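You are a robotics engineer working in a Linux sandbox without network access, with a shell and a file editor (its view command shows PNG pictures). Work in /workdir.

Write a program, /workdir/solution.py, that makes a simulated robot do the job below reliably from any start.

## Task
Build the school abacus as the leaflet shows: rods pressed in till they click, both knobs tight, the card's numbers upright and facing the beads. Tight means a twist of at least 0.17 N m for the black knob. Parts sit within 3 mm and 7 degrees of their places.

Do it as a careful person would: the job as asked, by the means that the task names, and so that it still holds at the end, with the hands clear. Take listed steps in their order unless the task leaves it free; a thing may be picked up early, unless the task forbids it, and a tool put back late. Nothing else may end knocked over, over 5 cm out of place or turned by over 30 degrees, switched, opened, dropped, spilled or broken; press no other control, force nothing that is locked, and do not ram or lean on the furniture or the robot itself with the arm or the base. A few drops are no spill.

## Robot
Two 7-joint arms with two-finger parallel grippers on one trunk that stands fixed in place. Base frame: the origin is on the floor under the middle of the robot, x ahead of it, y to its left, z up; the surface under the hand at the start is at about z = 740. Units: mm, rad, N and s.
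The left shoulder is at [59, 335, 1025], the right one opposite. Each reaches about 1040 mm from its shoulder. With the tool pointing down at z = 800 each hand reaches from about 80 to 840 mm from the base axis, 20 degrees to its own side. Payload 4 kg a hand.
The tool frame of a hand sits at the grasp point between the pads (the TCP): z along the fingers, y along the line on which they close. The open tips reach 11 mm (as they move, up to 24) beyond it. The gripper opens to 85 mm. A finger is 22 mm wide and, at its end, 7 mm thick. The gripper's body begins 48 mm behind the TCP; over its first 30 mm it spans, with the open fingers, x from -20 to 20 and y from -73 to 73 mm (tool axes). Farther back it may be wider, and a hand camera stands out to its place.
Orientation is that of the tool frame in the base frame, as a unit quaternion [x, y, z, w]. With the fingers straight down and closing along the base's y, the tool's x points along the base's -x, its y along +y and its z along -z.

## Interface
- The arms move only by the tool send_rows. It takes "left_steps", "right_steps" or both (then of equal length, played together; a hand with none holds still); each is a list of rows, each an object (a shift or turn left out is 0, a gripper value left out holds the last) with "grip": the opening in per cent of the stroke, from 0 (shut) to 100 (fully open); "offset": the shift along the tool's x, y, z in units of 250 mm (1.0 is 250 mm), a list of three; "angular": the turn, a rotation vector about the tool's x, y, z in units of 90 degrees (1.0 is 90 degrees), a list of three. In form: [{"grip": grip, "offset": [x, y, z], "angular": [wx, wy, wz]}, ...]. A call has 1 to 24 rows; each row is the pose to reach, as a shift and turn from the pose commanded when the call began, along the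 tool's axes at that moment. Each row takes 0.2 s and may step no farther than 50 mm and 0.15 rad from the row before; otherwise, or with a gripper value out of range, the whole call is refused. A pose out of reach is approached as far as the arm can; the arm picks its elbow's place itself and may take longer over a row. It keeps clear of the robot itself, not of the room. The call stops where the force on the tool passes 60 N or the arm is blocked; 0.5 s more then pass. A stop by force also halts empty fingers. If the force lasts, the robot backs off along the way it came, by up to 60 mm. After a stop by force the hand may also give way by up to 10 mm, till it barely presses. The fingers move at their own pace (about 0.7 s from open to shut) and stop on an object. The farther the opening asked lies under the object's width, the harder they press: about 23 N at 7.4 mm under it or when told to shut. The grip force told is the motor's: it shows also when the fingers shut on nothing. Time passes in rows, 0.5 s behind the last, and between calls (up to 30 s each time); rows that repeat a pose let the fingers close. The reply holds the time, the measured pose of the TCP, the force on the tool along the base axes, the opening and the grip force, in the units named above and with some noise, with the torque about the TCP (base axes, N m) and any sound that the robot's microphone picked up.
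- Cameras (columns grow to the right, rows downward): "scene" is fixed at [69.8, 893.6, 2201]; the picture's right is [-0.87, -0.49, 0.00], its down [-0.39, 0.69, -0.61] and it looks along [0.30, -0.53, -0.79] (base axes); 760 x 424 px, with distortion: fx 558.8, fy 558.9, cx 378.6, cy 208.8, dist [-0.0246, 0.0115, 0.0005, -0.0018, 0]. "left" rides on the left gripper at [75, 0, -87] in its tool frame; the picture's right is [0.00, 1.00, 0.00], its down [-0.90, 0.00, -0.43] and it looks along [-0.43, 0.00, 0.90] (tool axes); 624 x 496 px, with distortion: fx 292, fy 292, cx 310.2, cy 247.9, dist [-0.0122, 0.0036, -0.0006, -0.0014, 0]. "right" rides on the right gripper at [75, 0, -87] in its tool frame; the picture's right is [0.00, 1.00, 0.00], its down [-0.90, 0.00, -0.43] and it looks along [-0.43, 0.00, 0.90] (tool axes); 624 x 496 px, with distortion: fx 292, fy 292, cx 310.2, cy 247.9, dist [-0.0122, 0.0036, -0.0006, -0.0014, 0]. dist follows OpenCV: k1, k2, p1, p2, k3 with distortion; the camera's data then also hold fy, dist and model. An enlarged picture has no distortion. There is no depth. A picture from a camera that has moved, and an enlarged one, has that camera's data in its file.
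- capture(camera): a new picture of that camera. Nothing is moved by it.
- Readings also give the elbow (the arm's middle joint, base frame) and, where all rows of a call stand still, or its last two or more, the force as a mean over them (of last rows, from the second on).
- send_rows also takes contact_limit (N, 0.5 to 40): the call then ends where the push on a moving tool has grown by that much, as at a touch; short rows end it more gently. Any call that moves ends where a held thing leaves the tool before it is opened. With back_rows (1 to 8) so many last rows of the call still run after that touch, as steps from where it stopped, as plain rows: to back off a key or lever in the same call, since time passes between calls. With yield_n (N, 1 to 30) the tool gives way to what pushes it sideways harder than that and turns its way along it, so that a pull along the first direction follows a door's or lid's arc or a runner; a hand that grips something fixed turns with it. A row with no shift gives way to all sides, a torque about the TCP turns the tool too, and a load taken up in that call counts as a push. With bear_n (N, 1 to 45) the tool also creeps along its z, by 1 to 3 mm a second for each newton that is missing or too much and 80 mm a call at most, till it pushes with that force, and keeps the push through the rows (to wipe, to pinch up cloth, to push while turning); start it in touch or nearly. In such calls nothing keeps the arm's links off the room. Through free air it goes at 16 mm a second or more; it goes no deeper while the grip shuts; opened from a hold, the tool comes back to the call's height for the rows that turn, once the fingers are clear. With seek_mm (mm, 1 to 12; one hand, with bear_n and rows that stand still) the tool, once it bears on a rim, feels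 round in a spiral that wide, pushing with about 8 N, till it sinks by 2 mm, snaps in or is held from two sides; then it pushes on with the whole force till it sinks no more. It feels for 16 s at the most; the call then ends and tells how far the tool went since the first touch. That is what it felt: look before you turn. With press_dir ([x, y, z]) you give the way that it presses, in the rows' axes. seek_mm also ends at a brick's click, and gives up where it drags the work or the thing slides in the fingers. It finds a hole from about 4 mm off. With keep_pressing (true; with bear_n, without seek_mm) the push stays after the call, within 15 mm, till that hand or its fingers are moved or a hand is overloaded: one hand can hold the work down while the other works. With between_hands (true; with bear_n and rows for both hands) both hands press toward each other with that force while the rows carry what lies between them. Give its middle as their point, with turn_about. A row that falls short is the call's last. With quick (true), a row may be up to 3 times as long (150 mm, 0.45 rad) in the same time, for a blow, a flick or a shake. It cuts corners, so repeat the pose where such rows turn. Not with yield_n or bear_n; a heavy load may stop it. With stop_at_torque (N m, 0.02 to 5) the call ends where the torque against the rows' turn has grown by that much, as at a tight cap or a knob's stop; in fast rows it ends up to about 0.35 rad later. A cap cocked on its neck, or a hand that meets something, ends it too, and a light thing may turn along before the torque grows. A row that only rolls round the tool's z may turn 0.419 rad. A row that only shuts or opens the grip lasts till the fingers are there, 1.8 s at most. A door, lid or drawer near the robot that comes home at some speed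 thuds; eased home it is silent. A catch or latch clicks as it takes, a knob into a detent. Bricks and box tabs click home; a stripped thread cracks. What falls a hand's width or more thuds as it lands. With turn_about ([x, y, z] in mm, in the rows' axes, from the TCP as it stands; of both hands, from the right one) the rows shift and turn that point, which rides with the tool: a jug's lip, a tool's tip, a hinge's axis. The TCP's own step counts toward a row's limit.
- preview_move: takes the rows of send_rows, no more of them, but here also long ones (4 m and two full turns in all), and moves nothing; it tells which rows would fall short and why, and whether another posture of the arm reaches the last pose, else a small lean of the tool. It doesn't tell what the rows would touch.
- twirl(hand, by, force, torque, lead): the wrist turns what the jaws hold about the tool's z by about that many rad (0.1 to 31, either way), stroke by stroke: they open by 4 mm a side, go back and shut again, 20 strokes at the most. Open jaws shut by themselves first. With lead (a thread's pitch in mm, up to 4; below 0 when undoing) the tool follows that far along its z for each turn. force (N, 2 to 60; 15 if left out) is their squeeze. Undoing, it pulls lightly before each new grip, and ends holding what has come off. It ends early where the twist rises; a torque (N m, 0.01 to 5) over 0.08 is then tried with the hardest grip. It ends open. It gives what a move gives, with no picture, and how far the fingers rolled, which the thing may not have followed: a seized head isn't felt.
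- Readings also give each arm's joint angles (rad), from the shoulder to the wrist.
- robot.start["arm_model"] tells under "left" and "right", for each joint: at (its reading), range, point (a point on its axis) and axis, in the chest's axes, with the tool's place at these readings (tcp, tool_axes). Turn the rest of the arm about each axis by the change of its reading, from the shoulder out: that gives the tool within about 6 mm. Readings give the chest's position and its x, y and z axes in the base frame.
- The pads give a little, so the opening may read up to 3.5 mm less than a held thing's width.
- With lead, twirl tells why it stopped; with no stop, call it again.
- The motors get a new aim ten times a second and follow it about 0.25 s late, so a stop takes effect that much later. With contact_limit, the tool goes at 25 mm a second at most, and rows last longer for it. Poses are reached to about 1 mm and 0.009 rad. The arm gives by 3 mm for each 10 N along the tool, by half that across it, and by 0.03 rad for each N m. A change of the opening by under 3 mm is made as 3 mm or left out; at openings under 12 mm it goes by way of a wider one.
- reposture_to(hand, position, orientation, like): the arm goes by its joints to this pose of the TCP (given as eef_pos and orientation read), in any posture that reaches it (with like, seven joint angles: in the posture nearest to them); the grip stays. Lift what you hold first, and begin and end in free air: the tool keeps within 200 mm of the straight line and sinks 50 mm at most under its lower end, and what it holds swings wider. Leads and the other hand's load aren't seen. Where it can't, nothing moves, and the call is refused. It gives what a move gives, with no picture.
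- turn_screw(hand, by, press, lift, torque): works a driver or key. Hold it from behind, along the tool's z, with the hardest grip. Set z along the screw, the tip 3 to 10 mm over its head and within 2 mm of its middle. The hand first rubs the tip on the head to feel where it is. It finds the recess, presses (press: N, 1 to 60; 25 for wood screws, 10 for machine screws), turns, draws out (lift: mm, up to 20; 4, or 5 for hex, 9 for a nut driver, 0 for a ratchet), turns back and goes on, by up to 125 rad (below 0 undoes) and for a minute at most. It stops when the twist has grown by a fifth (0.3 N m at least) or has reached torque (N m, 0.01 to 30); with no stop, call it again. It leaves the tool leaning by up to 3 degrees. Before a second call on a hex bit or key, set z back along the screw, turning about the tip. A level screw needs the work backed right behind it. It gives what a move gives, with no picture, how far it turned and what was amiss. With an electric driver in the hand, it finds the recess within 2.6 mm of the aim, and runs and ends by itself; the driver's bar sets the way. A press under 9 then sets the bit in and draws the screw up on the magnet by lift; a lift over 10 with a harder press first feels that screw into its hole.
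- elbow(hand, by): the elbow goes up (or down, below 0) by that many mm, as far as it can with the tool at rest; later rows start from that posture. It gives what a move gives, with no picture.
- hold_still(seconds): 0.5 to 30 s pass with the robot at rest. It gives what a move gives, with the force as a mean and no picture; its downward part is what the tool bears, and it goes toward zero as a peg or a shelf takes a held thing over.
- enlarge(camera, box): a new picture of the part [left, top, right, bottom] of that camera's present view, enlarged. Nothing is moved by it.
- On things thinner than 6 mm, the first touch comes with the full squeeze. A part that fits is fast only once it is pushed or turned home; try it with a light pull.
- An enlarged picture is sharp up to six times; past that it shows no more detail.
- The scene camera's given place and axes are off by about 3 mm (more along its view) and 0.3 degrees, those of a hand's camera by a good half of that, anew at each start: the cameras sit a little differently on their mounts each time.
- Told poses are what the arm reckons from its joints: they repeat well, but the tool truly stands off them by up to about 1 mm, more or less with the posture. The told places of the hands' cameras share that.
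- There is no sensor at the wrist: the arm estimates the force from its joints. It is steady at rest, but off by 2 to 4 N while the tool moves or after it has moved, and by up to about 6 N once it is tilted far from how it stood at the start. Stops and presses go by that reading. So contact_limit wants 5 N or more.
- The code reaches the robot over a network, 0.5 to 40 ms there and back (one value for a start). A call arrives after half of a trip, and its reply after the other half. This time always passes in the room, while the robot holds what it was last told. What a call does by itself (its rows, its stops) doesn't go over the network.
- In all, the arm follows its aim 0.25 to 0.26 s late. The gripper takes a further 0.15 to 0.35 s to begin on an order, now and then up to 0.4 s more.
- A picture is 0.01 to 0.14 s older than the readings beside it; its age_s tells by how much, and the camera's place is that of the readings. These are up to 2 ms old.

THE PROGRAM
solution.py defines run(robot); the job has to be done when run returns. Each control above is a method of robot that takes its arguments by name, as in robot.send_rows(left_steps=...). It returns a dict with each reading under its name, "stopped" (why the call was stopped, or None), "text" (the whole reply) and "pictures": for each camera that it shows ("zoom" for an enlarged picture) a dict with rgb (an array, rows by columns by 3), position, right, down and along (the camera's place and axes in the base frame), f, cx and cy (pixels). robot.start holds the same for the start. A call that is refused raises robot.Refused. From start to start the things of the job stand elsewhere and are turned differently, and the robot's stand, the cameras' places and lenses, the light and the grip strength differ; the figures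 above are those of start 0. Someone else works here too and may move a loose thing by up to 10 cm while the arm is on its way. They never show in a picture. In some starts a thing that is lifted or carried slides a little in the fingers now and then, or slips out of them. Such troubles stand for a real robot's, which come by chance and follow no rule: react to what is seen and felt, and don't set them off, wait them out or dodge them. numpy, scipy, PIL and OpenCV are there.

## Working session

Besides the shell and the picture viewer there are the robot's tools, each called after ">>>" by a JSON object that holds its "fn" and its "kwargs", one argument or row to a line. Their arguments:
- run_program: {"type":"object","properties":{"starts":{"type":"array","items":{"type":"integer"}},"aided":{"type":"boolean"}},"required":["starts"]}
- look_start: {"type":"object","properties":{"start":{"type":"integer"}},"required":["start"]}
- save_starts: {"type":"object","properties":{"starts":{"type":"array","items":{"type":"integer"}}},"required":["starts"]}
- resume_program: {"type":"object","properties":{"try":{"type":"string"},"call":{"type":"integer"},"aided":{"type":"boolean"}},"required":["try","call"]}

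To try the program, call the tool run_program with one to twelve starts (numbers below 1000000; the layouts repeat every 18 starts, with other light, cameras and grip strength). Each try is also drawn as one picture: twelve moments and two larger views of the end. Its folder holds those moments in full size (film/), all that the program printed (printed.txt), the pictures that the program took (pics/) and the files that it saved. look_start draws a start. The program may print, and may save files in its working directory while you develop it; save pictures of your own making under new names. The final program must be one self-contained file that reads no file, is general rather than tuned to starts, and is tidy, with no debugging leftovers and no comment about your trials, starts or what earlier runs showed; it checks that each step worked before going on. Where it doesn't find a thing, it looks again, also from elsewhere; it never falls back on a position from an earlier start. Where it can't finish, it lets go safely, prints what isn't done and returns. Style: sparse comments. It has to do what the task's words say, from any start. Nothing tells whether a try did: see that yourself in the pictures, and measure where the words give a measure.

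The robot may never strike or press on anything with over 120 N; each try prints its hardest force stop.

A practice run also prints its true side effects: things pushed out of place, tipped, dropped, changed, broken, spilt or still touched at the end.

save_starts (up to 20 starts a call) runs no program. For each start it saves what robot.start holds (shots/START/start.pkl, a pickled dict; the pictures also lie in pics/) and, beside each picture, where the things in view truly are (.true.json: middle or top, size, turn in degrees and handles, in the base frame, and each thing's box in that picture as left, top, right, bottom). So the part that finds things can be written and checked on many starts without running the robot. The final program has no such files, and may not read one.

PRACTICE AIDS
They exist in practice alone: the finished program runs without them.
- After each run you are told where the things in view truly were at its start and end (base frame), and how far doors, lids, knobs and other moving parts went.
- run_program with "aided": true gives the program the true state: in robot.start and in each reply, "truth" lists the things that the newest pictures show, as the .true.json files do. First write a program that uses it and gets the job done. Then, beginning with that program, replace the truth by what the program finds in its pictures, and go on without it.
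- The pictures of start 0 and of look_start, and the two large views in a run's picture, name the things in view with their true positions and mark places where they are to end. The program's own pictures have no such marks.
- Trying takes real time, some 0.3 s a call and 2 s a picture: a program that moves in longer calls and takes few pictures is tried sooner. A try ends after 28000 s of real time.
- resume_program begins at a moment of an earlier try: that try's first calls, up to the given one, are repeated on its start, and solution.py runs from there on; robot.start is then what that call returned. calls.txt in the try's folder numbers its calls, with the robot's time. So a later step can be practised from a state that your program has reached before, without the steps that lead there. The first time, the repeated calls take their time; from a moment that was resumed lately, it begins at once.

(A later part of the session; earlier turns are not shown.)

View /workdir/runs/002_start6/film.png

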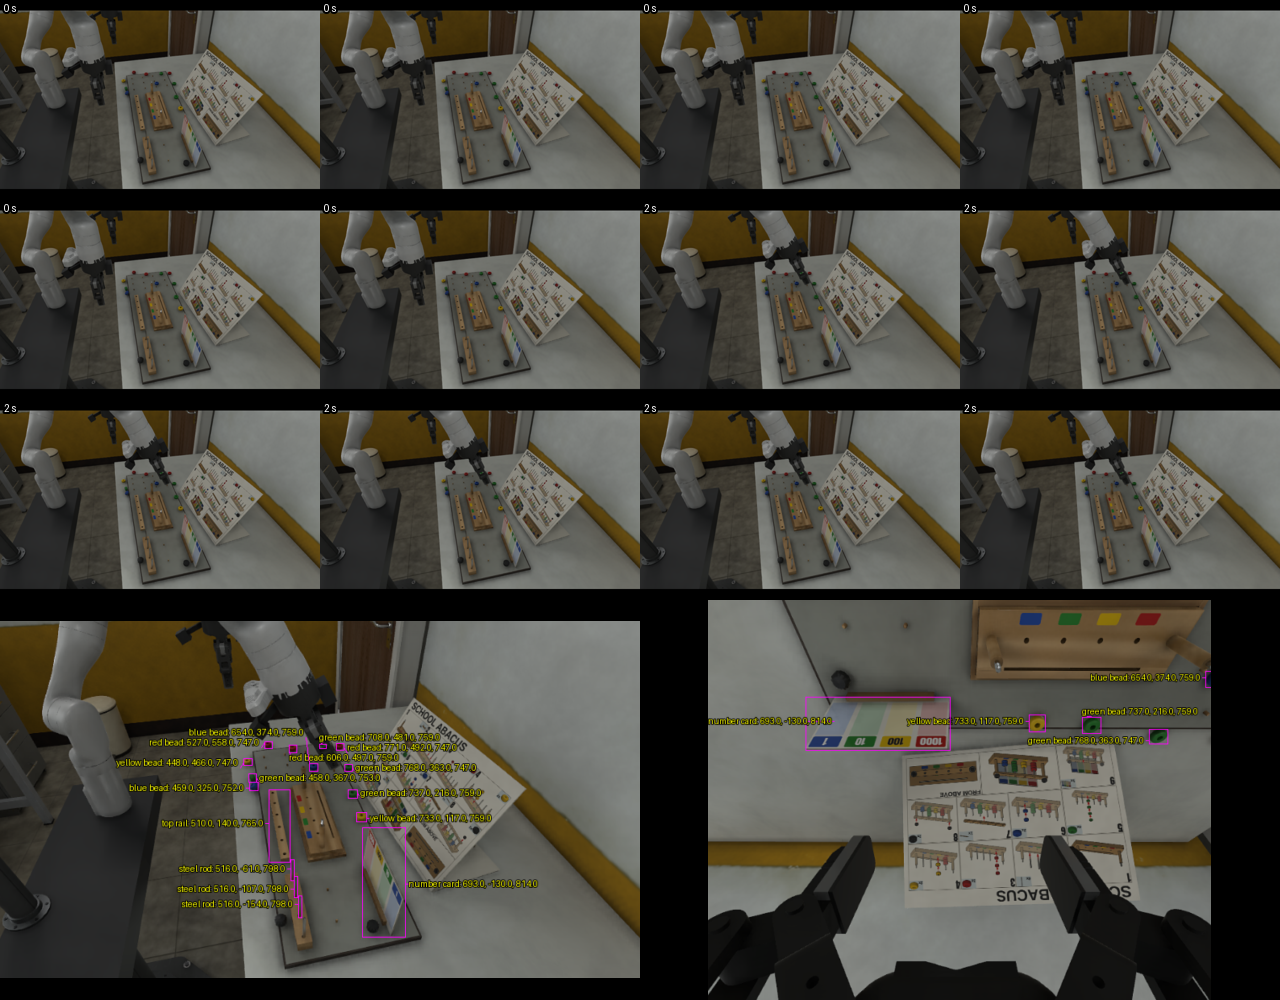

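```bash
cd /workdir; cat > solution.py <<'EOF'
import numpy as np, cv2
from scipy.spatial.transform import Rotation as Rot
def save(name, pic):
    cv2.imwrite(name+'.png', pic['rgb'][:,:,::-1])
def run(robot):
    def go(hand, pos, R, r):
        p0=np.array(r[hand+'_eef_pos']); R0=Rot.from_quat(r[hand+'_orientation'])
        d=R0.inv().apply(np.array(pos)-p0); w=(R0.inv()*R).as_rotvec()
        n=int(max(np.linalg.norm(d)/40, np.linalg.norm(w)/0.12,1))+1
        rows=[{'offset':list(d*(i+1)/n/250),'angular':list(w*(i+1)/n/(np.pi/2))} for i in range(n)]
        return robot.send_rows(**{hand+'_steps':rows})
    r=robot.start
    down=Rot.from_quat([0,1,0,0])
    r=go('left',[435,450,1100],down,r)
    r=go('right',[720,130,1040],Rot.from_euler('y',-35,degrees=True)*down,r)
    print(r['text'], r.keys())
    r=robot.capture(camera='right')
    for b in ([130,20,500,330],[150,30,320,160],[300,30,470,160],[150,140,320,270],[300,140,470,270]):
        r=robot.enlarge(camera='right', box=b)
        print(r['text'])
EOF
```

```text
(no output)
```

>>> {"fn": "run_program", "kwargs": {
  "starts": [6],
  "aided": true
}}

```text
start 6: the program ran to its end; ended at 4 s after 8 calls; force stops 0; side effects: none; picture: runs/003_start6/film.png
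truly, at the start (base frame, mm): red bead middle [606.0, 497.0, 759.0], turned 81.0 degrees; red bead middle [771.0, 492.0, 747.0], turned -155.0 degrees; red bead middle [527.0, 558.0, 747.0], turned 63.0 degrees; yellow bead middle [448.0, 466.0, 747.0], turned 68.0 degrees; yellow bead middle [733.0, 117.0, 759.0], turned -175.0 degrees; green bead middle [768.0, 363.0, 747.0], turned -169.0 degrees; green bead middle [708.0, 481.0, 759.0], turned 11.0 degrees; green bead middle [737.0, 216.0, 759.0], turned -162.0 degrees; green bead middle [458.0, 367.0, 753.0], turned -77.0 degrees; blue bead middle [459.0, 325.0, 752.0], turned -40.0 degrees; blue bead middle [654.0, 374.0, 759.0], turned 96.0 degrees; top rail middle [510.0, 140.0, 765.0], turned -90.0 degrees; number card middle [693.0, -130.0, 814.0], turned -90.0 degrees; steel rod middle [516.0, -61.0, 798.0], turned -90.0 degrees; steel rod middle [516.0, -107.0, 798.0], turned -90.0 degrees; steel rod middle [516.0, -154.0, 798.0], turned -90.0 degrees
truly, at the end (base frame, mm): red bead middle [606.0, 497.0, 759.0], turned 81.0 degrees; red bead middle [771.0, 492.0, 747.0], turned -155.0 degrees; red bead middle [527.0, 558.0, 747.0], turned 63.0 degrees; yellow bead middle [448.0, 466.0, 747.0], turned 68.0 degrees; yellow bead middle [733.0, 117.0, 759.0], turned -175.0 degrees; green bead middle [768.0, 363.0, 747.0], turned -169.0 degrees; green bead middle [708.0, 481.0, 759.0], turned 11.0 degrees; green bead middle [737.0, 216.0, 759.0], turned -162.0 degrees; green bead middle [458.0, 367.0, 753.0], turned -77.0 degrees; blue bead middle [459.0, 325.0, 752.0], turned -40.0 degrees; blue bead middle [654.0, 374.0, 759.0], turned 96.0 degrees; top rail middle [510.0, 140.0, 765.0], turned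 -90.0 degrees; number card middle [693.0, -130.0, 814.0], turned -90.0 degrees; steel rod middle [516.0, -61.0, 798.0], turned -90.0 degrees; steel rod middle [516.0, -107.0, 798.0], turned -90.0 degrees; steel rod middle [516.0, -154.0, 798.0], turned -90.0 degrees
time_s: 3.9
left_eef_pos: [434.6, 450.1, 1100.0]
left_orientation: [-0.001, 1.0, 0.001, 0.001]
left_contact_force: [-0.3, 1.1, 0.3]
left_moment: [-0.05, 0.02, 0.02]
left_finger_gap: 85.1
left_grasp_force: 0.0
left_joint angles: [-1.164, 0.7, -1.693, 1.443, 0.709, 1.744, 2.724]
left_elbow: [154.0, 580.0, 1351.0]
right_eef_pos: [720.2, 129.2, 1040.5]
right_orientation: [0.001, 0.954, 0.0, 0.301]
right_contact_force: [-0.9, 0.6, -1.8]
right_moment: [-0.04, -0.23, -0.15]
right_finger_gap: 85.1
right_grasp_force: 0.0
right_joint angles: [0.77, 1.004, 0.058, 0.428, 0.374, 1.265, 2.356]
right_elbow: [319.1, -87.0, 1249.8]
right joints allow a turn about the tool's z of: [5.585, -0.698]
chest position: [-0.1, -0.2, 1024.7]
chest axes: [[1.0, 0.0, 0.0], [0.0, 1.0, 0.0], [0.0, 0.0, 1.0]] dict_keys(['stopped', 'text', 'time_s', 'left_eef_pos', 'left_orientation', 'left_contact_force', 'left_moment', 'left_finger_gap', 'left_grasp_force', 'left_joint angles', 'left_elbow', 'right_eef_pos', 'right_orientation', 'right_contact_force', 'right_moment', 'right_finger_gap', 'right_grasp_force', 'right_joint angles', 'right_elbow', "right joints allow a turn about the tool's z of", 'chest position', 'chest axes', 'truth', 'pictures'])
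1.59 times; it has an f, cx and cy of its own
3.65 times; it has an f, cx and cy of its own
3.63 times; it has an f, cx and cy of its own
3.66 times; it has an f, cx and cy of its own
3.65 times; it has an f, cx and cy of its own
```

```bash
cd /workdir; python3 -c "
import cv2, numpy as np
d='runs/003_start6/pics/'
a=cv2.imread(d+'004_zoom.png')[::-1,::-1]; cv2.imwrite('tmp/a.png',cv2.resize(a,None,fx=2,fy=2,interpolation=cv2.INTER_CUBIC))
ims=[cv2.imread(d+f'00{i}_zoom.png')[::-1,::-1] for i in (8,7,6,5)]
cv2.imwrite('tmp/b.png',np.clip(np.vstack([np.hstack(ims[:2]),np.hstack(ims[2:])])*1.5,0,255))
"
```

```text
[ WARN:0@0.306] global loadsave.cpp:1063 imwrite_ Unsupported depth image for selected encoder is fallbacked to CV_8U.
```

View /workdir/tmp/a.png

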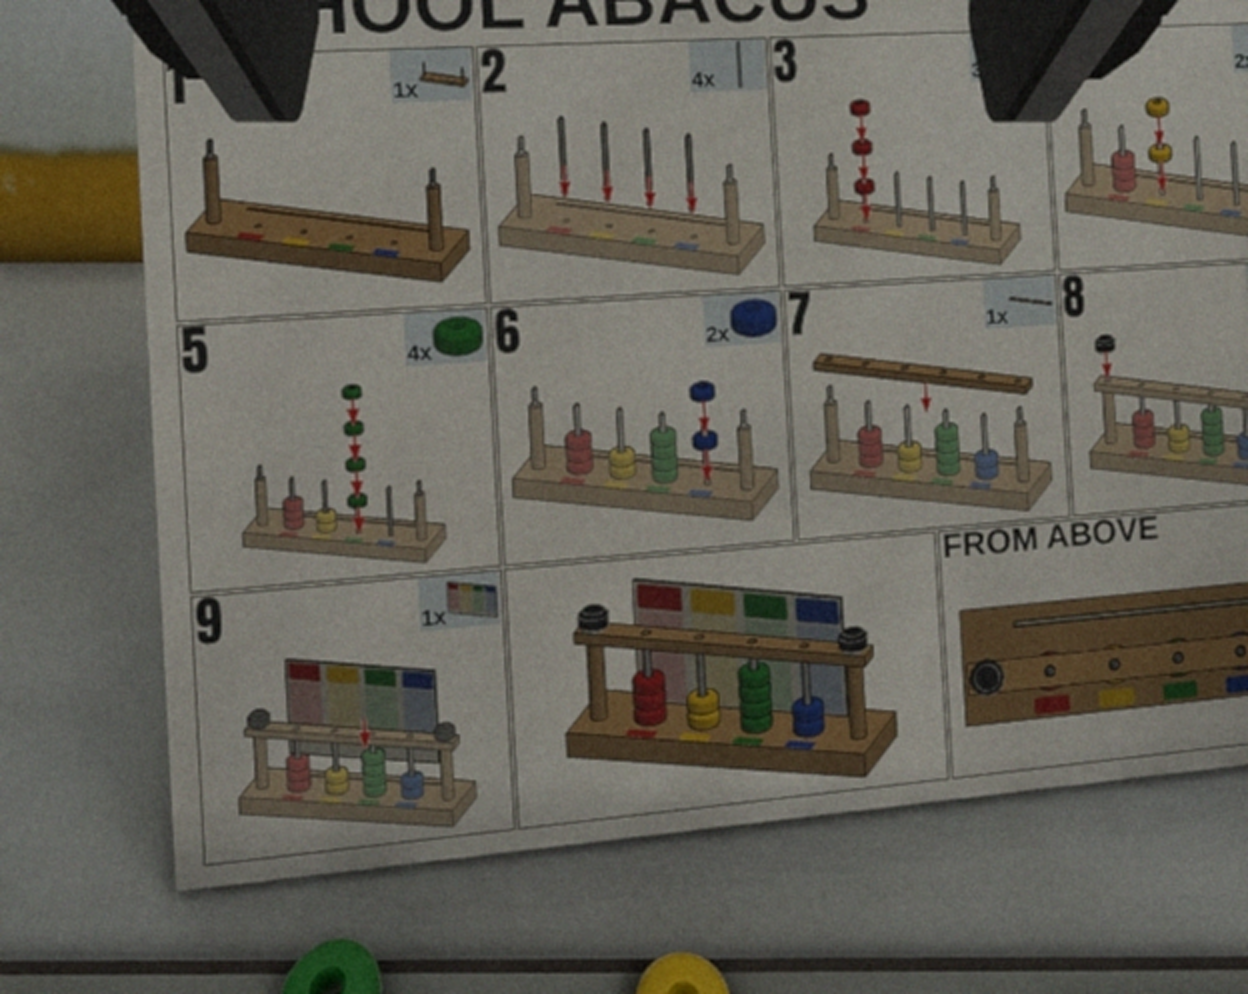

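```bash
cd /workdir; python3 -c "
import json
for i in range(18):
    T={}
    t=json.load(open(f'shots/{i}/pics/000_scene.true.json'))['things']
    rail=[x for x in t if x['name']=='top rail'][0]
    c=rail['centre']
    print(i,len(t),'rail',c,rail['yaw'],[(x['name'][:6],[x['centre'][0]-c[0],x['centre'][1]-c[1],x['centre'][2]],x['yaw'],x['tilt']) for x in t if 'bead' not in x['name'] and x is not rail])
    print('     ',[(x['name'][0],int(x['centre'][0]-c[0]),int(x['centre'][1]-c[1]),int(x['centre'][2]),x['tilt']) for x in t if 'bead' in x['name']])
"
```

```text
0 16 rail [460.0, -60.0, 765.0] -90.0 [('number', [183.0, -270.0, 814.0], -90.0, 3), ('steel ', [7.0, -201.0, 798.0], -90.0, 2), ('steel ', [7.0, -247.0, 798.0], -90.0, 2), ('steel ', [7.0, -294.0, 798.0], -90.0, 2)]
      [('r', 93, 304, 759, 0), ('r', 253, 353, 751, 34), ('r', -49, 125, 753, 51), ('y', 28, 396, 747, 0), ('y', 196, 326, 759, 0), ('g', 271, 272, 747, 0), ('g', -59, 280, 747, 0), ('g', 16, 294, 759, 0), ('g', 188, 108, 759, 0), ('b', -62, 365, 747, 0), ('b', 171, 187, 759, 0)]
1 16 rail [510.0, -60.0, 765.0] -90.0 [('number', [183.0, -270.0, 814.0], -90.0, 3), ('steel ', [7.0, -201.0, 798.0], -90.0, 2), ('steel ', [7.0, -247.0, 798.0], -90.0, 2), ('steel ', [7.0, -294.0, 798.0], -90.0, 2)]
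      [('r', 38, 216, 759, 0), ('r', 271, 290, 747, 0), ('r', -25, 425, 747, 0), ('y', 89, 406, 747, 0), ('y', -14, 235, 759, 0), ('g', 221, 373, 759, 0), ('g', -18, 352, 759, 0), ('g', 140, 426, 747, 0), ('g', 211, 123, 759, 0), ('b', 210, -8, 759, 0), ('b', 180, 214, 759, 0)]
2 16 rail [410.0, 90.0, 765.0] -90.0 [('number', [183.0, -270.0, 814.0], -90.0, 3), ('steel ', [7.0, -201.0, 798.0], -90.0, 2), ('steel ', [7.0, -247.0, 798.0], -90.0, 2), ('steel ', [7.0, -294.0, 798.0], -90.0, 2)]
      [('r', 254, 149, 747, 0), ('r', 217, 318, 759, 0), ('r', 105, 397, 747, 0), ('y', -24, 239, 759, 0), ('y', 168, 400, 747, 0), ('g', 217, 405, 747, 0), ('g', -62, 36, 747, 0), ('g', 213, 12, 759, 0), ('g', 204, 148, 759, 0), ('b', 197, 83, 759, 0), ('b', 135, 173, 759, 0)]
3 16 rail [510.0, -10.0, 765.0] -90.0 [('number', [183.0, -270.0, 814.0], -90.0, 3), ('steel ', [7.0, -201.0, 798.0], -90.0, 2), ('steel ', [7.0, -247.0, 798.0], -90.0, 2), ('steel ', [7.0, -294.0, 798.0], -90.0, 2)]
      [('r', 200, 106, 759, 0), ('r', 289, 245, 747, 0), ('r', -49, 173, 753, 51), ('y', 121, 165, 759, 0), ('y', 130, 304, 759, 0), ('g', 260, 308, 747, 0), ('g', 168, 256, 759, 0), ('g', 14, 300, 759, 0), ('g', -33, 404, 747, 0), ('b', 91, 394, 747, 0), ('b', 184, 312, 759, 0)]
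4 16 rail [510.0, 90.0, 765.0] -90.0 [('number', [183.0, -270.0, 814.0], -90.0, 3), ('steel ', [7.0, -201.0, 798.0], -90.0, 2), ('steel ', [7.0, -247.0, 798.0], -90.0, 2), ('steel ', [7.0, -294.0, 798.0], -90.0, 2)]
      [('r', -54, 143, 753, 90), ('r', 269, 293, 747, 0), ('r', -57, 388, 747, 0), ('y', 191, -24, 759, 0), ('y', 184, 98, 759, 0), ('g', 222, 305, 759, 0), ('g', -56, 31, 747, 0), ('g', 74, 284, 759, 0), ('g', 186, 374, 759, 0), ('b', 138, 293, 759, 0), ('b', -59, 225, 747, 0)]
5 16 rail [460.0, 140.0, 765.0] -90.0 [('number', [183.0, -270.0, 814.0], -90.0, 3), ('steel ', [7.0, -201.0, 798.0], -90.0, 2), ('steel ', [7.0, -247.0, 798.0], -90.0, 2), ('steel ', [7.0, -294.0, 798.0], -90.0, 2)]
      [('r', 197, 83, 759, 0), ('r', 248, 307, 753, 58), ('r', 12, 187, 759, 0), ('y', 106, 395, 753, 90), ('y', 84, 180, 759, 0), ('g', 238, 390, 752, 45), ('g', 179, 362, 759, 0), ('g', -62, 173, 747, 0), ('g', 179, 211, 759, 0), ('b', -72, 62, 747, 180), ('b', 54, 392, 752, 40)]
6 16 rail [510.0, 140.0, 765.0] -90.0 [('number', [183.0, -270.0, 814.0], -90.0, 3), ('steel ', [6.0, -201.0, 798.0], -90.0, 2), ('steel ', [6.0, -247.0, 798.0], -90.0, 2), ('steel ', [6.0, -294.0, 798.0], -90.0, 2)]
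      [('r', 96, 357, 759, 0), ('r', 261, 352, 747, 0), ('r', 17, 418, 747, 0), ('y', -62, 326, 747, 0), ('y', 223, -23, 759, 0), ('g', 258, 223, 747, 0), ('g', 198, 341, 759, 0), ('g', 227, 76, 759, 0), ('g', -52, 227, 753, 90), ('b', -51, 185, 752, 45), ('b', 144, 234, 759, 0)]
7 16 rail [510.0, 90.0, 765.0] -90.0 [('number', [183.0, -270.0, 814.0], -90.0, 3), ('steel ', [6.0, -201.0, 798.0], -90.0, 2), ('steel ', [6.0, -247.0, 798.0], -90.0, 2), ('steel ', [6.0, -294.0, 798.0], -90.0, 2)]
      [('r', 80, 399, 747, 0), ('r', 256, 219, 747, 0), ('r', -58, 168, 747, 0), ('y', 124, 241, 759, 0), ('y', 154, 393, 753, 90), ('g', 295, 305, 747, 0), ('g', 152, 190, 759, 0), ('g', -4, 305, 759, 0), ('g', -60, 367, 747, 0), ('b', 221, -41, 759, 0), ('b', 177, 279, 759, 0)]
8 16 rail [460.0, -60.0, 765.0] -90.0 [('number', [183.0, -270.0, 814.0], -90.0, 3), ('steel ', [6.0, -201.0, 798.0], -90.0, 2), ('steel ', [6.0, -247.0, 798.0], -90.0, 2), ('steel ', [6.0, -294.0, 798.0], -90.0, 2)]
      [('r', -57, 81, 747, 0), ('r', 266, 184, 747, 180), ('r', 32, 398, 747, 0), ('y', 58, 348, 759, 0), ('y', -21, 268, 759, 0), ('g', 278, 278, 747, 0), ('g', -24, 417, 747, 0), ('g', 188, 352, 759, 0), ('g', 127, 415, 747, 180), ('b', -51, 350, 752, 40), ('b', 183, 194, 759, 0)]
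9 16 rail [460.0, -60.0, 765.0] -90.0 [('number', [183.0, -270.0, 814.0], -90.0, 3), ('steel ', [6.0, -201.0, 798.0], -90.0, 2), ('steel ', [6.0, -247.0, 798.0], -90.0, 2), ('steel ', [6.0, -294.0, 798.0], -90.0, 2)]
      [('r', 212, 139, 759, 0), ('r', 205, 205, 759, 0), ('r', 88, 393, 753, 90), ('y', 215, 68, 759, 0), ('y', 151, 425, 747, 0), ('g', 255, 311, 747, 0), ('g', -58, 320, 747, 0), ('g', -48, 151, 753, 63), ('g', 160, 178, 759, 0), ('b', 160, 278, 759, 0), ('b', -27, 378, 759, 0)]
10 16 rail [460.0, 90.0, 765.0] -90.0 [('number', [183.0, -270.0, 814.0], -90.0, 3), ('steel ', [6.0, -201.0, 798.0], -90.0, 2), ('steel ', [6.0, -247.0, 798.0], -90.0, 2), ('steel ', [6.0, -294.0, 798.0], -90.0, 2)]
      [('r', 154, 405, 747, 0), ('r', 272, 175, 747, 180), ('r', 34, 287, 759, 0), ('y', 53, 169, 759, 0), ('y', 253, -19, 753, 90), ('g', 262, 353, 747, 0), ('g', 48, 378, 759, 0), ('g', -52, 56, 752, 37), ('g', 0, 408, 747, 0), ('b', 133, 359, 759, 0), ('b', 237, 65, 759, 0)]
11 16 rail [510.0, 40.0, 765.0] -90.0 [('number', [183.0, -270.0, 814.0], -90.0, 3), ('steel ', [6.0, -201.0, 798.0], -90.0, 2), ('steel ', [6.0, -247.0, 798.0], -90.0, 2), ('steel ', [6.0, -294.0, 798.0], -90.0, 2)]
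      [('r', 206, 67, 759, 0), ('r', 219, 350, 759, 0), ('r', -61, 180, 747, 0), ('y', 239, 18, 759, 0), ('y', -53, 287, 753, 90), ('g', 283, 313, 747, 0), ('g', 85, 258, 759, 0), ('g', 206, 146, 759, 0), ('g', -26, 401, 747, 0), ('b', 21, 312, 759, 0), ('b', -68, 82, 747, 0)]
12 16 rail [510.0, 90.0, 765.0] -90.0 [('number', [183.0, -270.0, 814.0], -90.0, 3), ('steel ', [7.0, -201.0, 798.0], -90.0, 2), ('steel ', [7.0, -247.0, 798.0], -90.0, 2), ('steel ', [7.0, -294.0, 798.0], -90.0, 2)]
      [('r', 197, 173, 759, 0), ('r', 210, 233, 759, 0), ('r', 79, 258, 759, 0), ('y', 10, 164, 759, 0), ('y', 158, 267, 759, 0), ('g', 262, 259, 747, 0), ('g', -13, 408, 747, 0), ('g', 89, 312, 759, 0), ('g', -52, 185, 752, 43), ('b', 193, 70, 759, 0), ('b', 111, 414, 747, 0)]
13 16 rail [460.0, -10.0, 765.0] -90.0 [('number', [183.0, -270.0, 814.0], -90.0, 3), ('steel ', [7.0, -201.0, 798.0], -90.0, 2), ('steel ', [7.0, -247.0, 798.0], -90.0, 2), ('steel ', [7.0, -294.0, 798.0], -90.0, 2)]
      [('r', -31, 279, 759, 0), ('r', 214, 323, 759, 0), ('r', 39, 254, 759, 0), ('y', -32, 373, 759, 0), ('y', 172, 158, 759, 0), ('g', 296, 265, 747, 0), ('g', -17, 225, 759, 0), ('g', 166, 374, 759, 0), ('g', 255, 16, 753, 90), ('b', -49, 102, 753, 47), ('b', 80, 419, 747, 0)]
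14 16 rail [560.0, 90.0, 765.0] -90.0 [('number', [183.0, -270.0, 814.0], -90.0, 3), ('steel ', [7.0, -201.0, 798.0], -90.0, 2), ('steel ', [7.0, -247.0, 798.0], -90.0, 2), ('steel ', [7.0, -294.0, 798.0], -90.0, 2)]
      [('r', 181, 210, 759, 0), ('r', 279, 292, 747, 0), ('r', -25, 277, 759, 0), ('y', -56, 2, 753, 90), ('y', 81, 360, 759, 0), ('g', 212, 314, 759, 0), ('g', 248, 72, 753, 53), ('g', 173, 137, 759, 0), ('g', 254, 126, 747, 0), ('b', 217, 15, 759, 0), ('b', 0, 379, 759, 0)]
15 16 rail [560.0, 90.0, 765.0] -90.0 [('number', [183.0, -270.0, 814.0], -90.0, 3), ('steel ', [7.0, -201.0, 798.0], -90.0, 2), ('steel ', [7.0, -247.0, 798.0], -90.0, 2), ('steel ', [7.0, -294.0, 798.0], -90.0, 2)]
      [('r', -11, 421, 747, 0), ('r', 210, 169, 759, 0), ('r', 89, 368, 759, 0), ('y', 236, -18, 759, 0), ('y', 48, 196, 759, 0), ('g', 223, 247, 759, 0), ('g', 75, 291, 759, 0), ('g', -54, 207, 751, 31), ('g', 152, 276, 759, 0), ('b', 200, 29, 759, 0), ('b', 159, 352, 759, 0)]
16 16 rail [560.0, -60.0, 765.0] -90.0 [('number', [183.0, -270.0, 814.0], -90.0, 3), ('steel ', [7.0, -201.0, 798.0], -90.0, 2), ('steel ', [7.0, -247.0, 798.0], -90.0, 2), ('steel ', [7.0, -294.0, 798.0], -90.0, 2)]
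      [('r', 259, 18, 747, 0), ('r', 267, 322, 747, 0), ('r', -54, 13, 747, 0), ('y', 23, 409, 747, 0), ('y', -38, 413, 747, 0), ('g', 221, 185, 759, 0), ('g', 190, 105, 759, 0), ('g', 19, 355, 759, 0), ('g', -54, 285, 747, 0), ('b', 74, 174, 759, 0), ('b', 170, 192, 759, 0)]
17 16 rail [410.0, -10.0, 765.0] -90.0 [('number', [183.0, -270.0, 814.0], -90.0, 3), ('steel ', [7.0, -201.0, 798.0], -90.0, 2), ('steel ', [7.0, -247.0, 798.0], -90.0, 2), ('steel ', [7.0, -294.0, 798.0], -90.0, 2)]
      [('r', 138, 302, 759, 0), ('r', 224, 401, 747, 0), ('r', 139, 251, 759, 0), ('y', -36, 261, 759, 0), ('y', 263, 82, 747, 180), ('g', 288, 247, 747, 0), ('g', -59, 398, 747, 0), ('g', 34, 274, 759, 0), ('g', 31, 407, 747, 0), ('b', 142, 184, 759, 0), ('b', 158, 351, 759, 0)]
```

View /workdir/tmp/b.png

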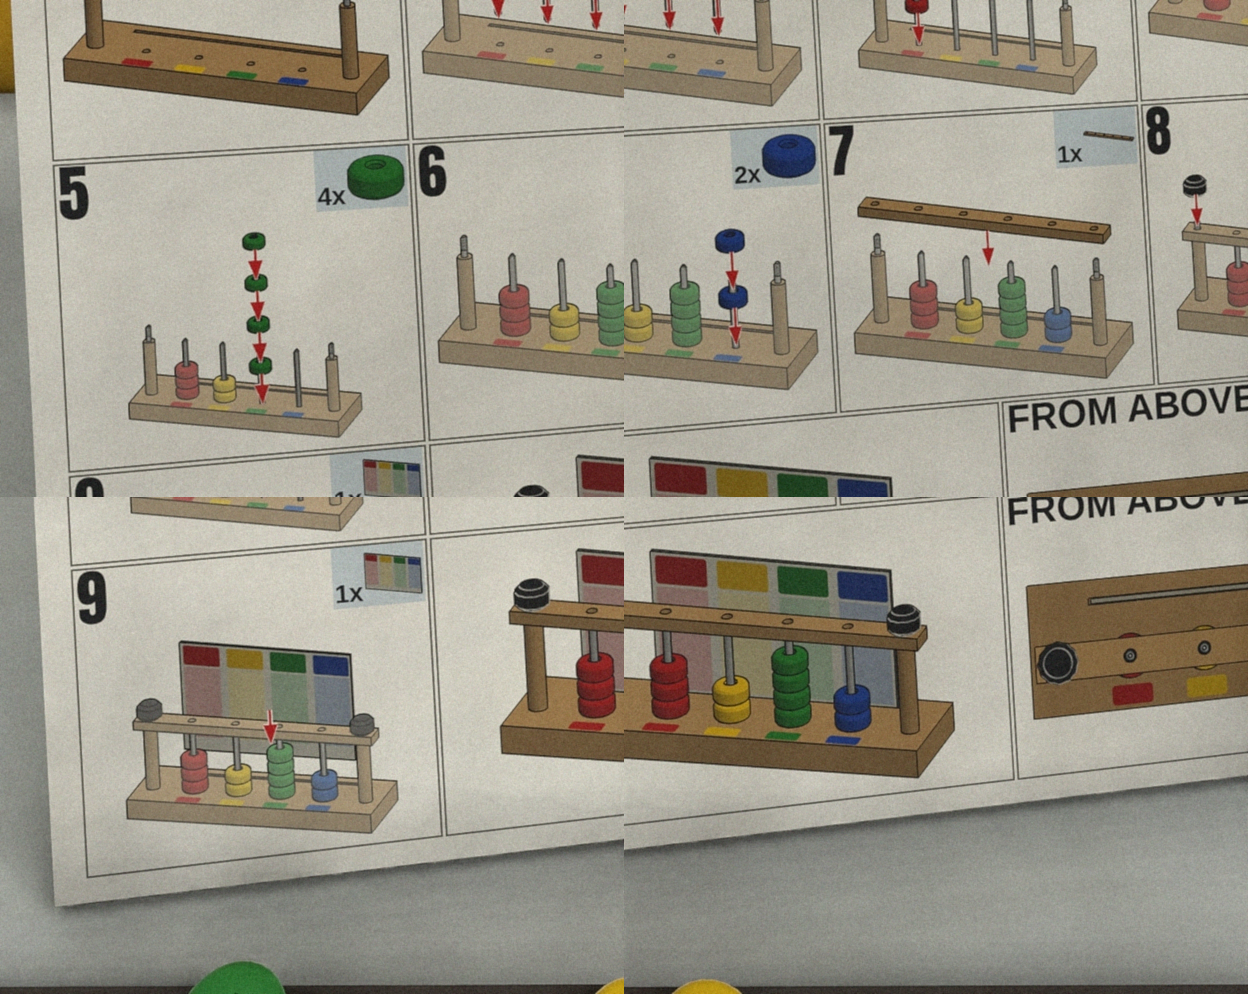

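```bash
cd /workdir; cat > dev.py <<'EOF'
import numpy as np, cv2, pickle, os, sys
from scipy.spatial.transform import Rotation as Rot
DOWN=Rot.from_quat([0,1,0,0])
def ori(yaw=0,pitch=0):
    return Rot.from_euler('z',yaw,degrees=True)*Rot.from_euler('y',-pitch,degrees=True)*DOWN
class D:
    def __init__(s,robot):
        s.robot=robot; s.r=robot.start
    def pose(s,h):
        return np.array(s.r[h+'_eef_pos']), Rot.from_quat(s.r[h+'_orientation'])
    def go(s,h,pos,R=None,grip=None,step=40,hold=0,**kw):
        for _ in range(4):
            p0,R0=s.pose(h)
            if R is None: R=R0
            d=R0.inv().apply(np.array(pos,float)-p0); w=(R0.inv()*R).as_rotvec()
            n=int(max(np.linalg.norm(d)/step, np.linalg.norm(w)/0.12))+1
            rows=[{'offset':list(d*(i+1)/n/250),'angular':list(w*(i+1)/n/(np.pi/2))} for i in range(n)]
            if grip is not None:
                for x in rows: x['grip']=grip/0.85
            rows+=[rows[-1]]*hold
            s.r=s.robot.send_rows(**{h+'_steps':rows[:24]},**kw)
            if len(rows)<=24 or s.r['stopped']: break
        s.show(h,pos)
        return s.r
    def grip(s,h,mm):
        s.r=s.robot.send_rows(**{h+'_steps':[{'grip':min(100,mm/0.85)}]}); s.show(h)
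    def show(s,h,pos=None):
        r=s.r
        extra=[l for l in r['text'].split('\n') if not l.startswith(('left_','right_','chest','time_s','left joints','right joints'))]
        print(h,r[h+'_eef_pos'],'' if pos is None else np.round(np.array(r[h+'_eef_pos'])-pos,1),'F',r[h+'_contact_force'],'gap',r[h+'_finger_gap'],r[h+'_grasp_force'],r['stopped'] or '',' | '.join(extra))
    def cap(s,h):
        return s.robot.capture(camera=h)['pictures'][h]
    def zoom(s,h,box):
        return s.robot.enlarge(camera=h,box=[int(round(b)) for b in box])['pictures']['zoom']
    def zoomat(s,h,P,k=4):
        p,R=s.pose(h)
        c=R.inv().apply(np.array(P)-p)-[75,0,-87]
        al=np.array([-0.4319,0,0.9019]); dn=np.array([-0.9019,0,-0.4319])
        u=310+292*c[1]/(c@al); v=248+292*(c@dn)/(c@al)
        w,hh=312/k,248/k
        u=np.clip(u,w,624-w); v=np.clip(v,hh,496-hh)
        return s.zoom(h,[u-w,v-hh,u+w,v+hh])
EOF
cat > exp.py <<'EOF'
def run(robot):
    print(os.getcwd(), os.path.exists('/workdir/dev.py'), sys.version)
    d=D(robot)
    # start 0: rail 460,-60
    d.go('left',[450,330,1036],ori())
    d.go('right',[500,-60,930],ori(0,-20))
    d.cap('right')
    for P in ([545,-150,780],[545,-60,780],[545,30,780],[460,-150,770],[460,-60,770],[460,30,770]): d.zoomat('right',P,3)
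    d.go('right',[440,-60,880],ori(0,35))
    d.cap('right')
    for P in ([545,-178,830],[545,58,830],[545,-60,780],[460,-120,770]): d.zoomat('right',P,4)
    d.go('right',[420,-330,920],ori(0,35))
    d.go('right',[420,-330,850],ori(0,35))
    d.cap('right')
    for P in ([467,-290,800],[467,-370,800],[640,-330,780]): d.zoomat('right',P,2.5)
    d.go('right',[420,-330,950],ori(0,35))
    d.go('right',[520,-330,930],ori(0,-10))
    d.cap('right')
    for P in ([575,-275,760],[452,-445,750],[640,-330,770],[467,-330,780]): d.zoomat('right',P,4)
EOF
cat dev.py exp.py > solution.py
```

```text
(no output)
```

>>> {"fn": "run_program", "kwargs": {
  "starts": [0]
}}

```text
start 0: the program ran to its end; ended at 18 s after 28 calls; force stops 0; side effects: none; picture: runs/004_start0/film.png
truly, at the start (base frame, mm): red bead middle [553.0, 244.0, 759.0], turned -9.0 degrees; red bead middle [713.0, 293.0, 751.0], turned 56.0 degrees; red bead middle [411.0, 65.0, 753.0], turned -75.0 degrees; yellow bead middle [488.0, 336.0, 747.0], turned 134.0 degrees; yellow bead middle [656.0, 266.0, 759.0], turned 162.0 degrees; green bead middle [731.0, 212.0, 747.0], turned 38.0 degrees; green bead middle [401.0, 220.0, 747.0], turned 69.0 degrees; green bead middle [476.0, 234.0, 759.0], turned 78.0 degrees; green bead middle [648.0, 48.0, 759.0], turned 95.0 degrees; blue bead middle [398.0, 305.0, 747.0], turned -116.0 degrees; blue bead middle [631.0, 127.0, 759.0], turned 88.0 degrees; top rail middle [460.0, -60.0, 765.0], turned -90.0 degrees; number card middle [643.0, -330.0, 814.0], turned -90.0 degrees; steel rod middle [467.0, -261.0, 798.0], turned -90.0 degrees; steel rod middle [467.0, -307.0, 798.0], turned -90.0 degrees; steel rod middle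 [467.0, -354.0, 798.0], turned -90.0 degrees
truly, at the end (base frame, mm): red bead middle [553.0, 244.0, 759.0], turned -9.0 degrees; red bead middle [713.0, 293.0, 751.0], turned 56.0 degrees; red bead middle [411.0, 65.0, 753.0], turned -75.0 degrees; yellow bead middle [488.0, 336.0, 747.0], turned 134.0 degrees; yellow bead middle [656.0, 266.0, 759.0], turned 162.0 degrees; green bead middle [731.0, 212.0, 747.0], turned 38.0 degrees; green bead middle [401.0, 220.0, 747.0], turned 69.0 degrees; green bead middle [476.0, 234.0, 759.0], turned 78.0 degrees; green bead middle [648.0, 48.0, 759.0], turned 95.0 degrees; blue bead middle [398.0, 305.0, 747.0], turned -116.0 degrees; blue bead middle [631.0, 127.0, 759.0], turned 88.0 degrees; top rail middle [460.0, -60.0, 765.0], turned -90.0 degrees; number card middle [643.0, -330.0, 814.0], turned -90.0 degrees; steel rod middle [467.0, -261.0, 798.0], turned -90.0 degrees; steel rod middle [467.0, -307.0, 798.0], turned -90.0 degrees; steel rod middle [467.0, -354.0, 798.0], turned -90.0 degrees
/workdir/runs/004_start0 True 3.13.15 (main, Aug  5 2026, 12:25:43) [GCC 15.3.0]
left [449.8, 329.7, 1035.6] [-0.2 -0.3 -0.4] F [-0.5, -2.3, 0.2] gap 85.2 0.0  
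right [500.8, -61.6, 930.4] [ 0.8 -1.6  0.4] F [-1.2, 1.0, -2.2] gap 85.2 0.1  
right [439.0, -58.5, 878.5] [-1.   1.5 -1.5] F [3.5, -2.4, -0.7] gap 85.2 0.0  
right [420.7, -330.0, 920.1] [0.7 0.  0.1] F [3.2, -0.8, -1.4] gap 85.2 0.0  
right [420.9, -330.3, 917.5] [ 0.9 -0.3 67.5] F [1.4, -2.8, -0.1] gap 85.2 0.0  right hand out of reach, approached as far as the arm can: row 1 (row 1: joint 4 at its end (1 is at the shoulder); short by 33.0 mm and 0.0 rad)
right [419.8, -330.5, 950.2] [-0.2 -0.5  0.2] F [3.4, -2.6, -1.5] gap 85.2 0.1  
right [519.3, -330.2, 930.9] [-0.7 -0.2  0.9] F [-1.9, 0.2, -1.7] gap 85.2 0.1
```

```bash
cd /workdir; cat > mont.py <<'EOF'
import sys, cv2, numpy as np, glob
# mont.py out cols gain files...
out,cols,gain=sys.argv[1],int(sys.argv[2]),float(sys.argv[3])
ims=[]
for f in sys.argv[4:]:
    a=cv2.imread(f); a=np.clip(a*gain,0,255).astype(np.uint8)
    cv2.putText(a,f.split('/')[-1][:-4],(4,14),0,0.5,(0,255,255),1); ims.append(a)
H=max(a.shape[0] for a in ims); W=max(a.shape[1] for a in ims)
ims=[np.pad(a,((0,H-a.shape[0]),(0,W-a.shape[1]),(0,0))) for a in ims]
while len(ims)%cols: ims.append(np.zeros_like(ims[0]))
M=np.vstack([np.hstack(ims[i:i+cols]) for i in range(0,len(ims),cols)])
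if M.shape[1]>1900: M=cv2.resize(M,None,fx=1900/M.shape[1],fy=1900/M.shape[1],interpolation=cv2.INTER_AREA)
cv2.imwrite(out,M)
EOF
P=runs/004_start0/pics; ls $P/*.png | tr '\n' ' '; python3 mont.py tmp/a.png 3 1.5 $P/00[3-8]*.png;  python3 mont.py tmp/b.png 3 1.5 $P/01[1-5]*.png $P/018*.png; python3 mont.py tmp/c.png 3 1.5 $P/019*.png $P/02[05678]*.png
```

```text
runs/004_start0/pics/000_left.png runs/004_start0/pics/000_right.png runs/004_start0/pics/000_scene.png runs/004_start0/pics/003_right.png runs/004_start0/pics/004_zoom.png runs/004_start0/pics/005_zoom.png runs/004_start0/pics/006_zoom.png runs/004_start0/pics/007_zoom.png runs/004_start0/pics/008_zoom.png runs/004_start0/pics/009_zoom.png runs/004_start0/pics/012_right.png runs/004_start0/pics/013_zoom.png runs/004_start0/pics/014_zoom.png runs/004_start0/pics/015_zoom.png runs/004_start0/pics/016_zoom.png runs/004_start0/pics/019_right.png runs/004_start0/pics/020_zoom.png runs/004_start0/pics/021_zoom.png runs/004_start0/pics/022_zoom.png runs/004_start0/pics/026_right.png runs/004_start0/pics/027_zoom.png runs/004_start0/pics/028_zoom.png runs/004_start0/pics/029_zoom.png runs/004_start0/pics/030_zoom.png [ WARN:0@0.145] global loadsave.cpp:275 findDecoder imread_('runs/004_start0/pics/018*.png'): can't open/read file: check file path/integrity
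Traceback (most recent call last):
  File "/workdir/mont.py", line 6, in <module>
    a=cv2.imread(f); a=np.clip(a*gain,0,255).astype(np.uint8)
                               ~^~~~~
TypeError: unsupported operand type(s) for *: 'NoneType' and 'float'
```

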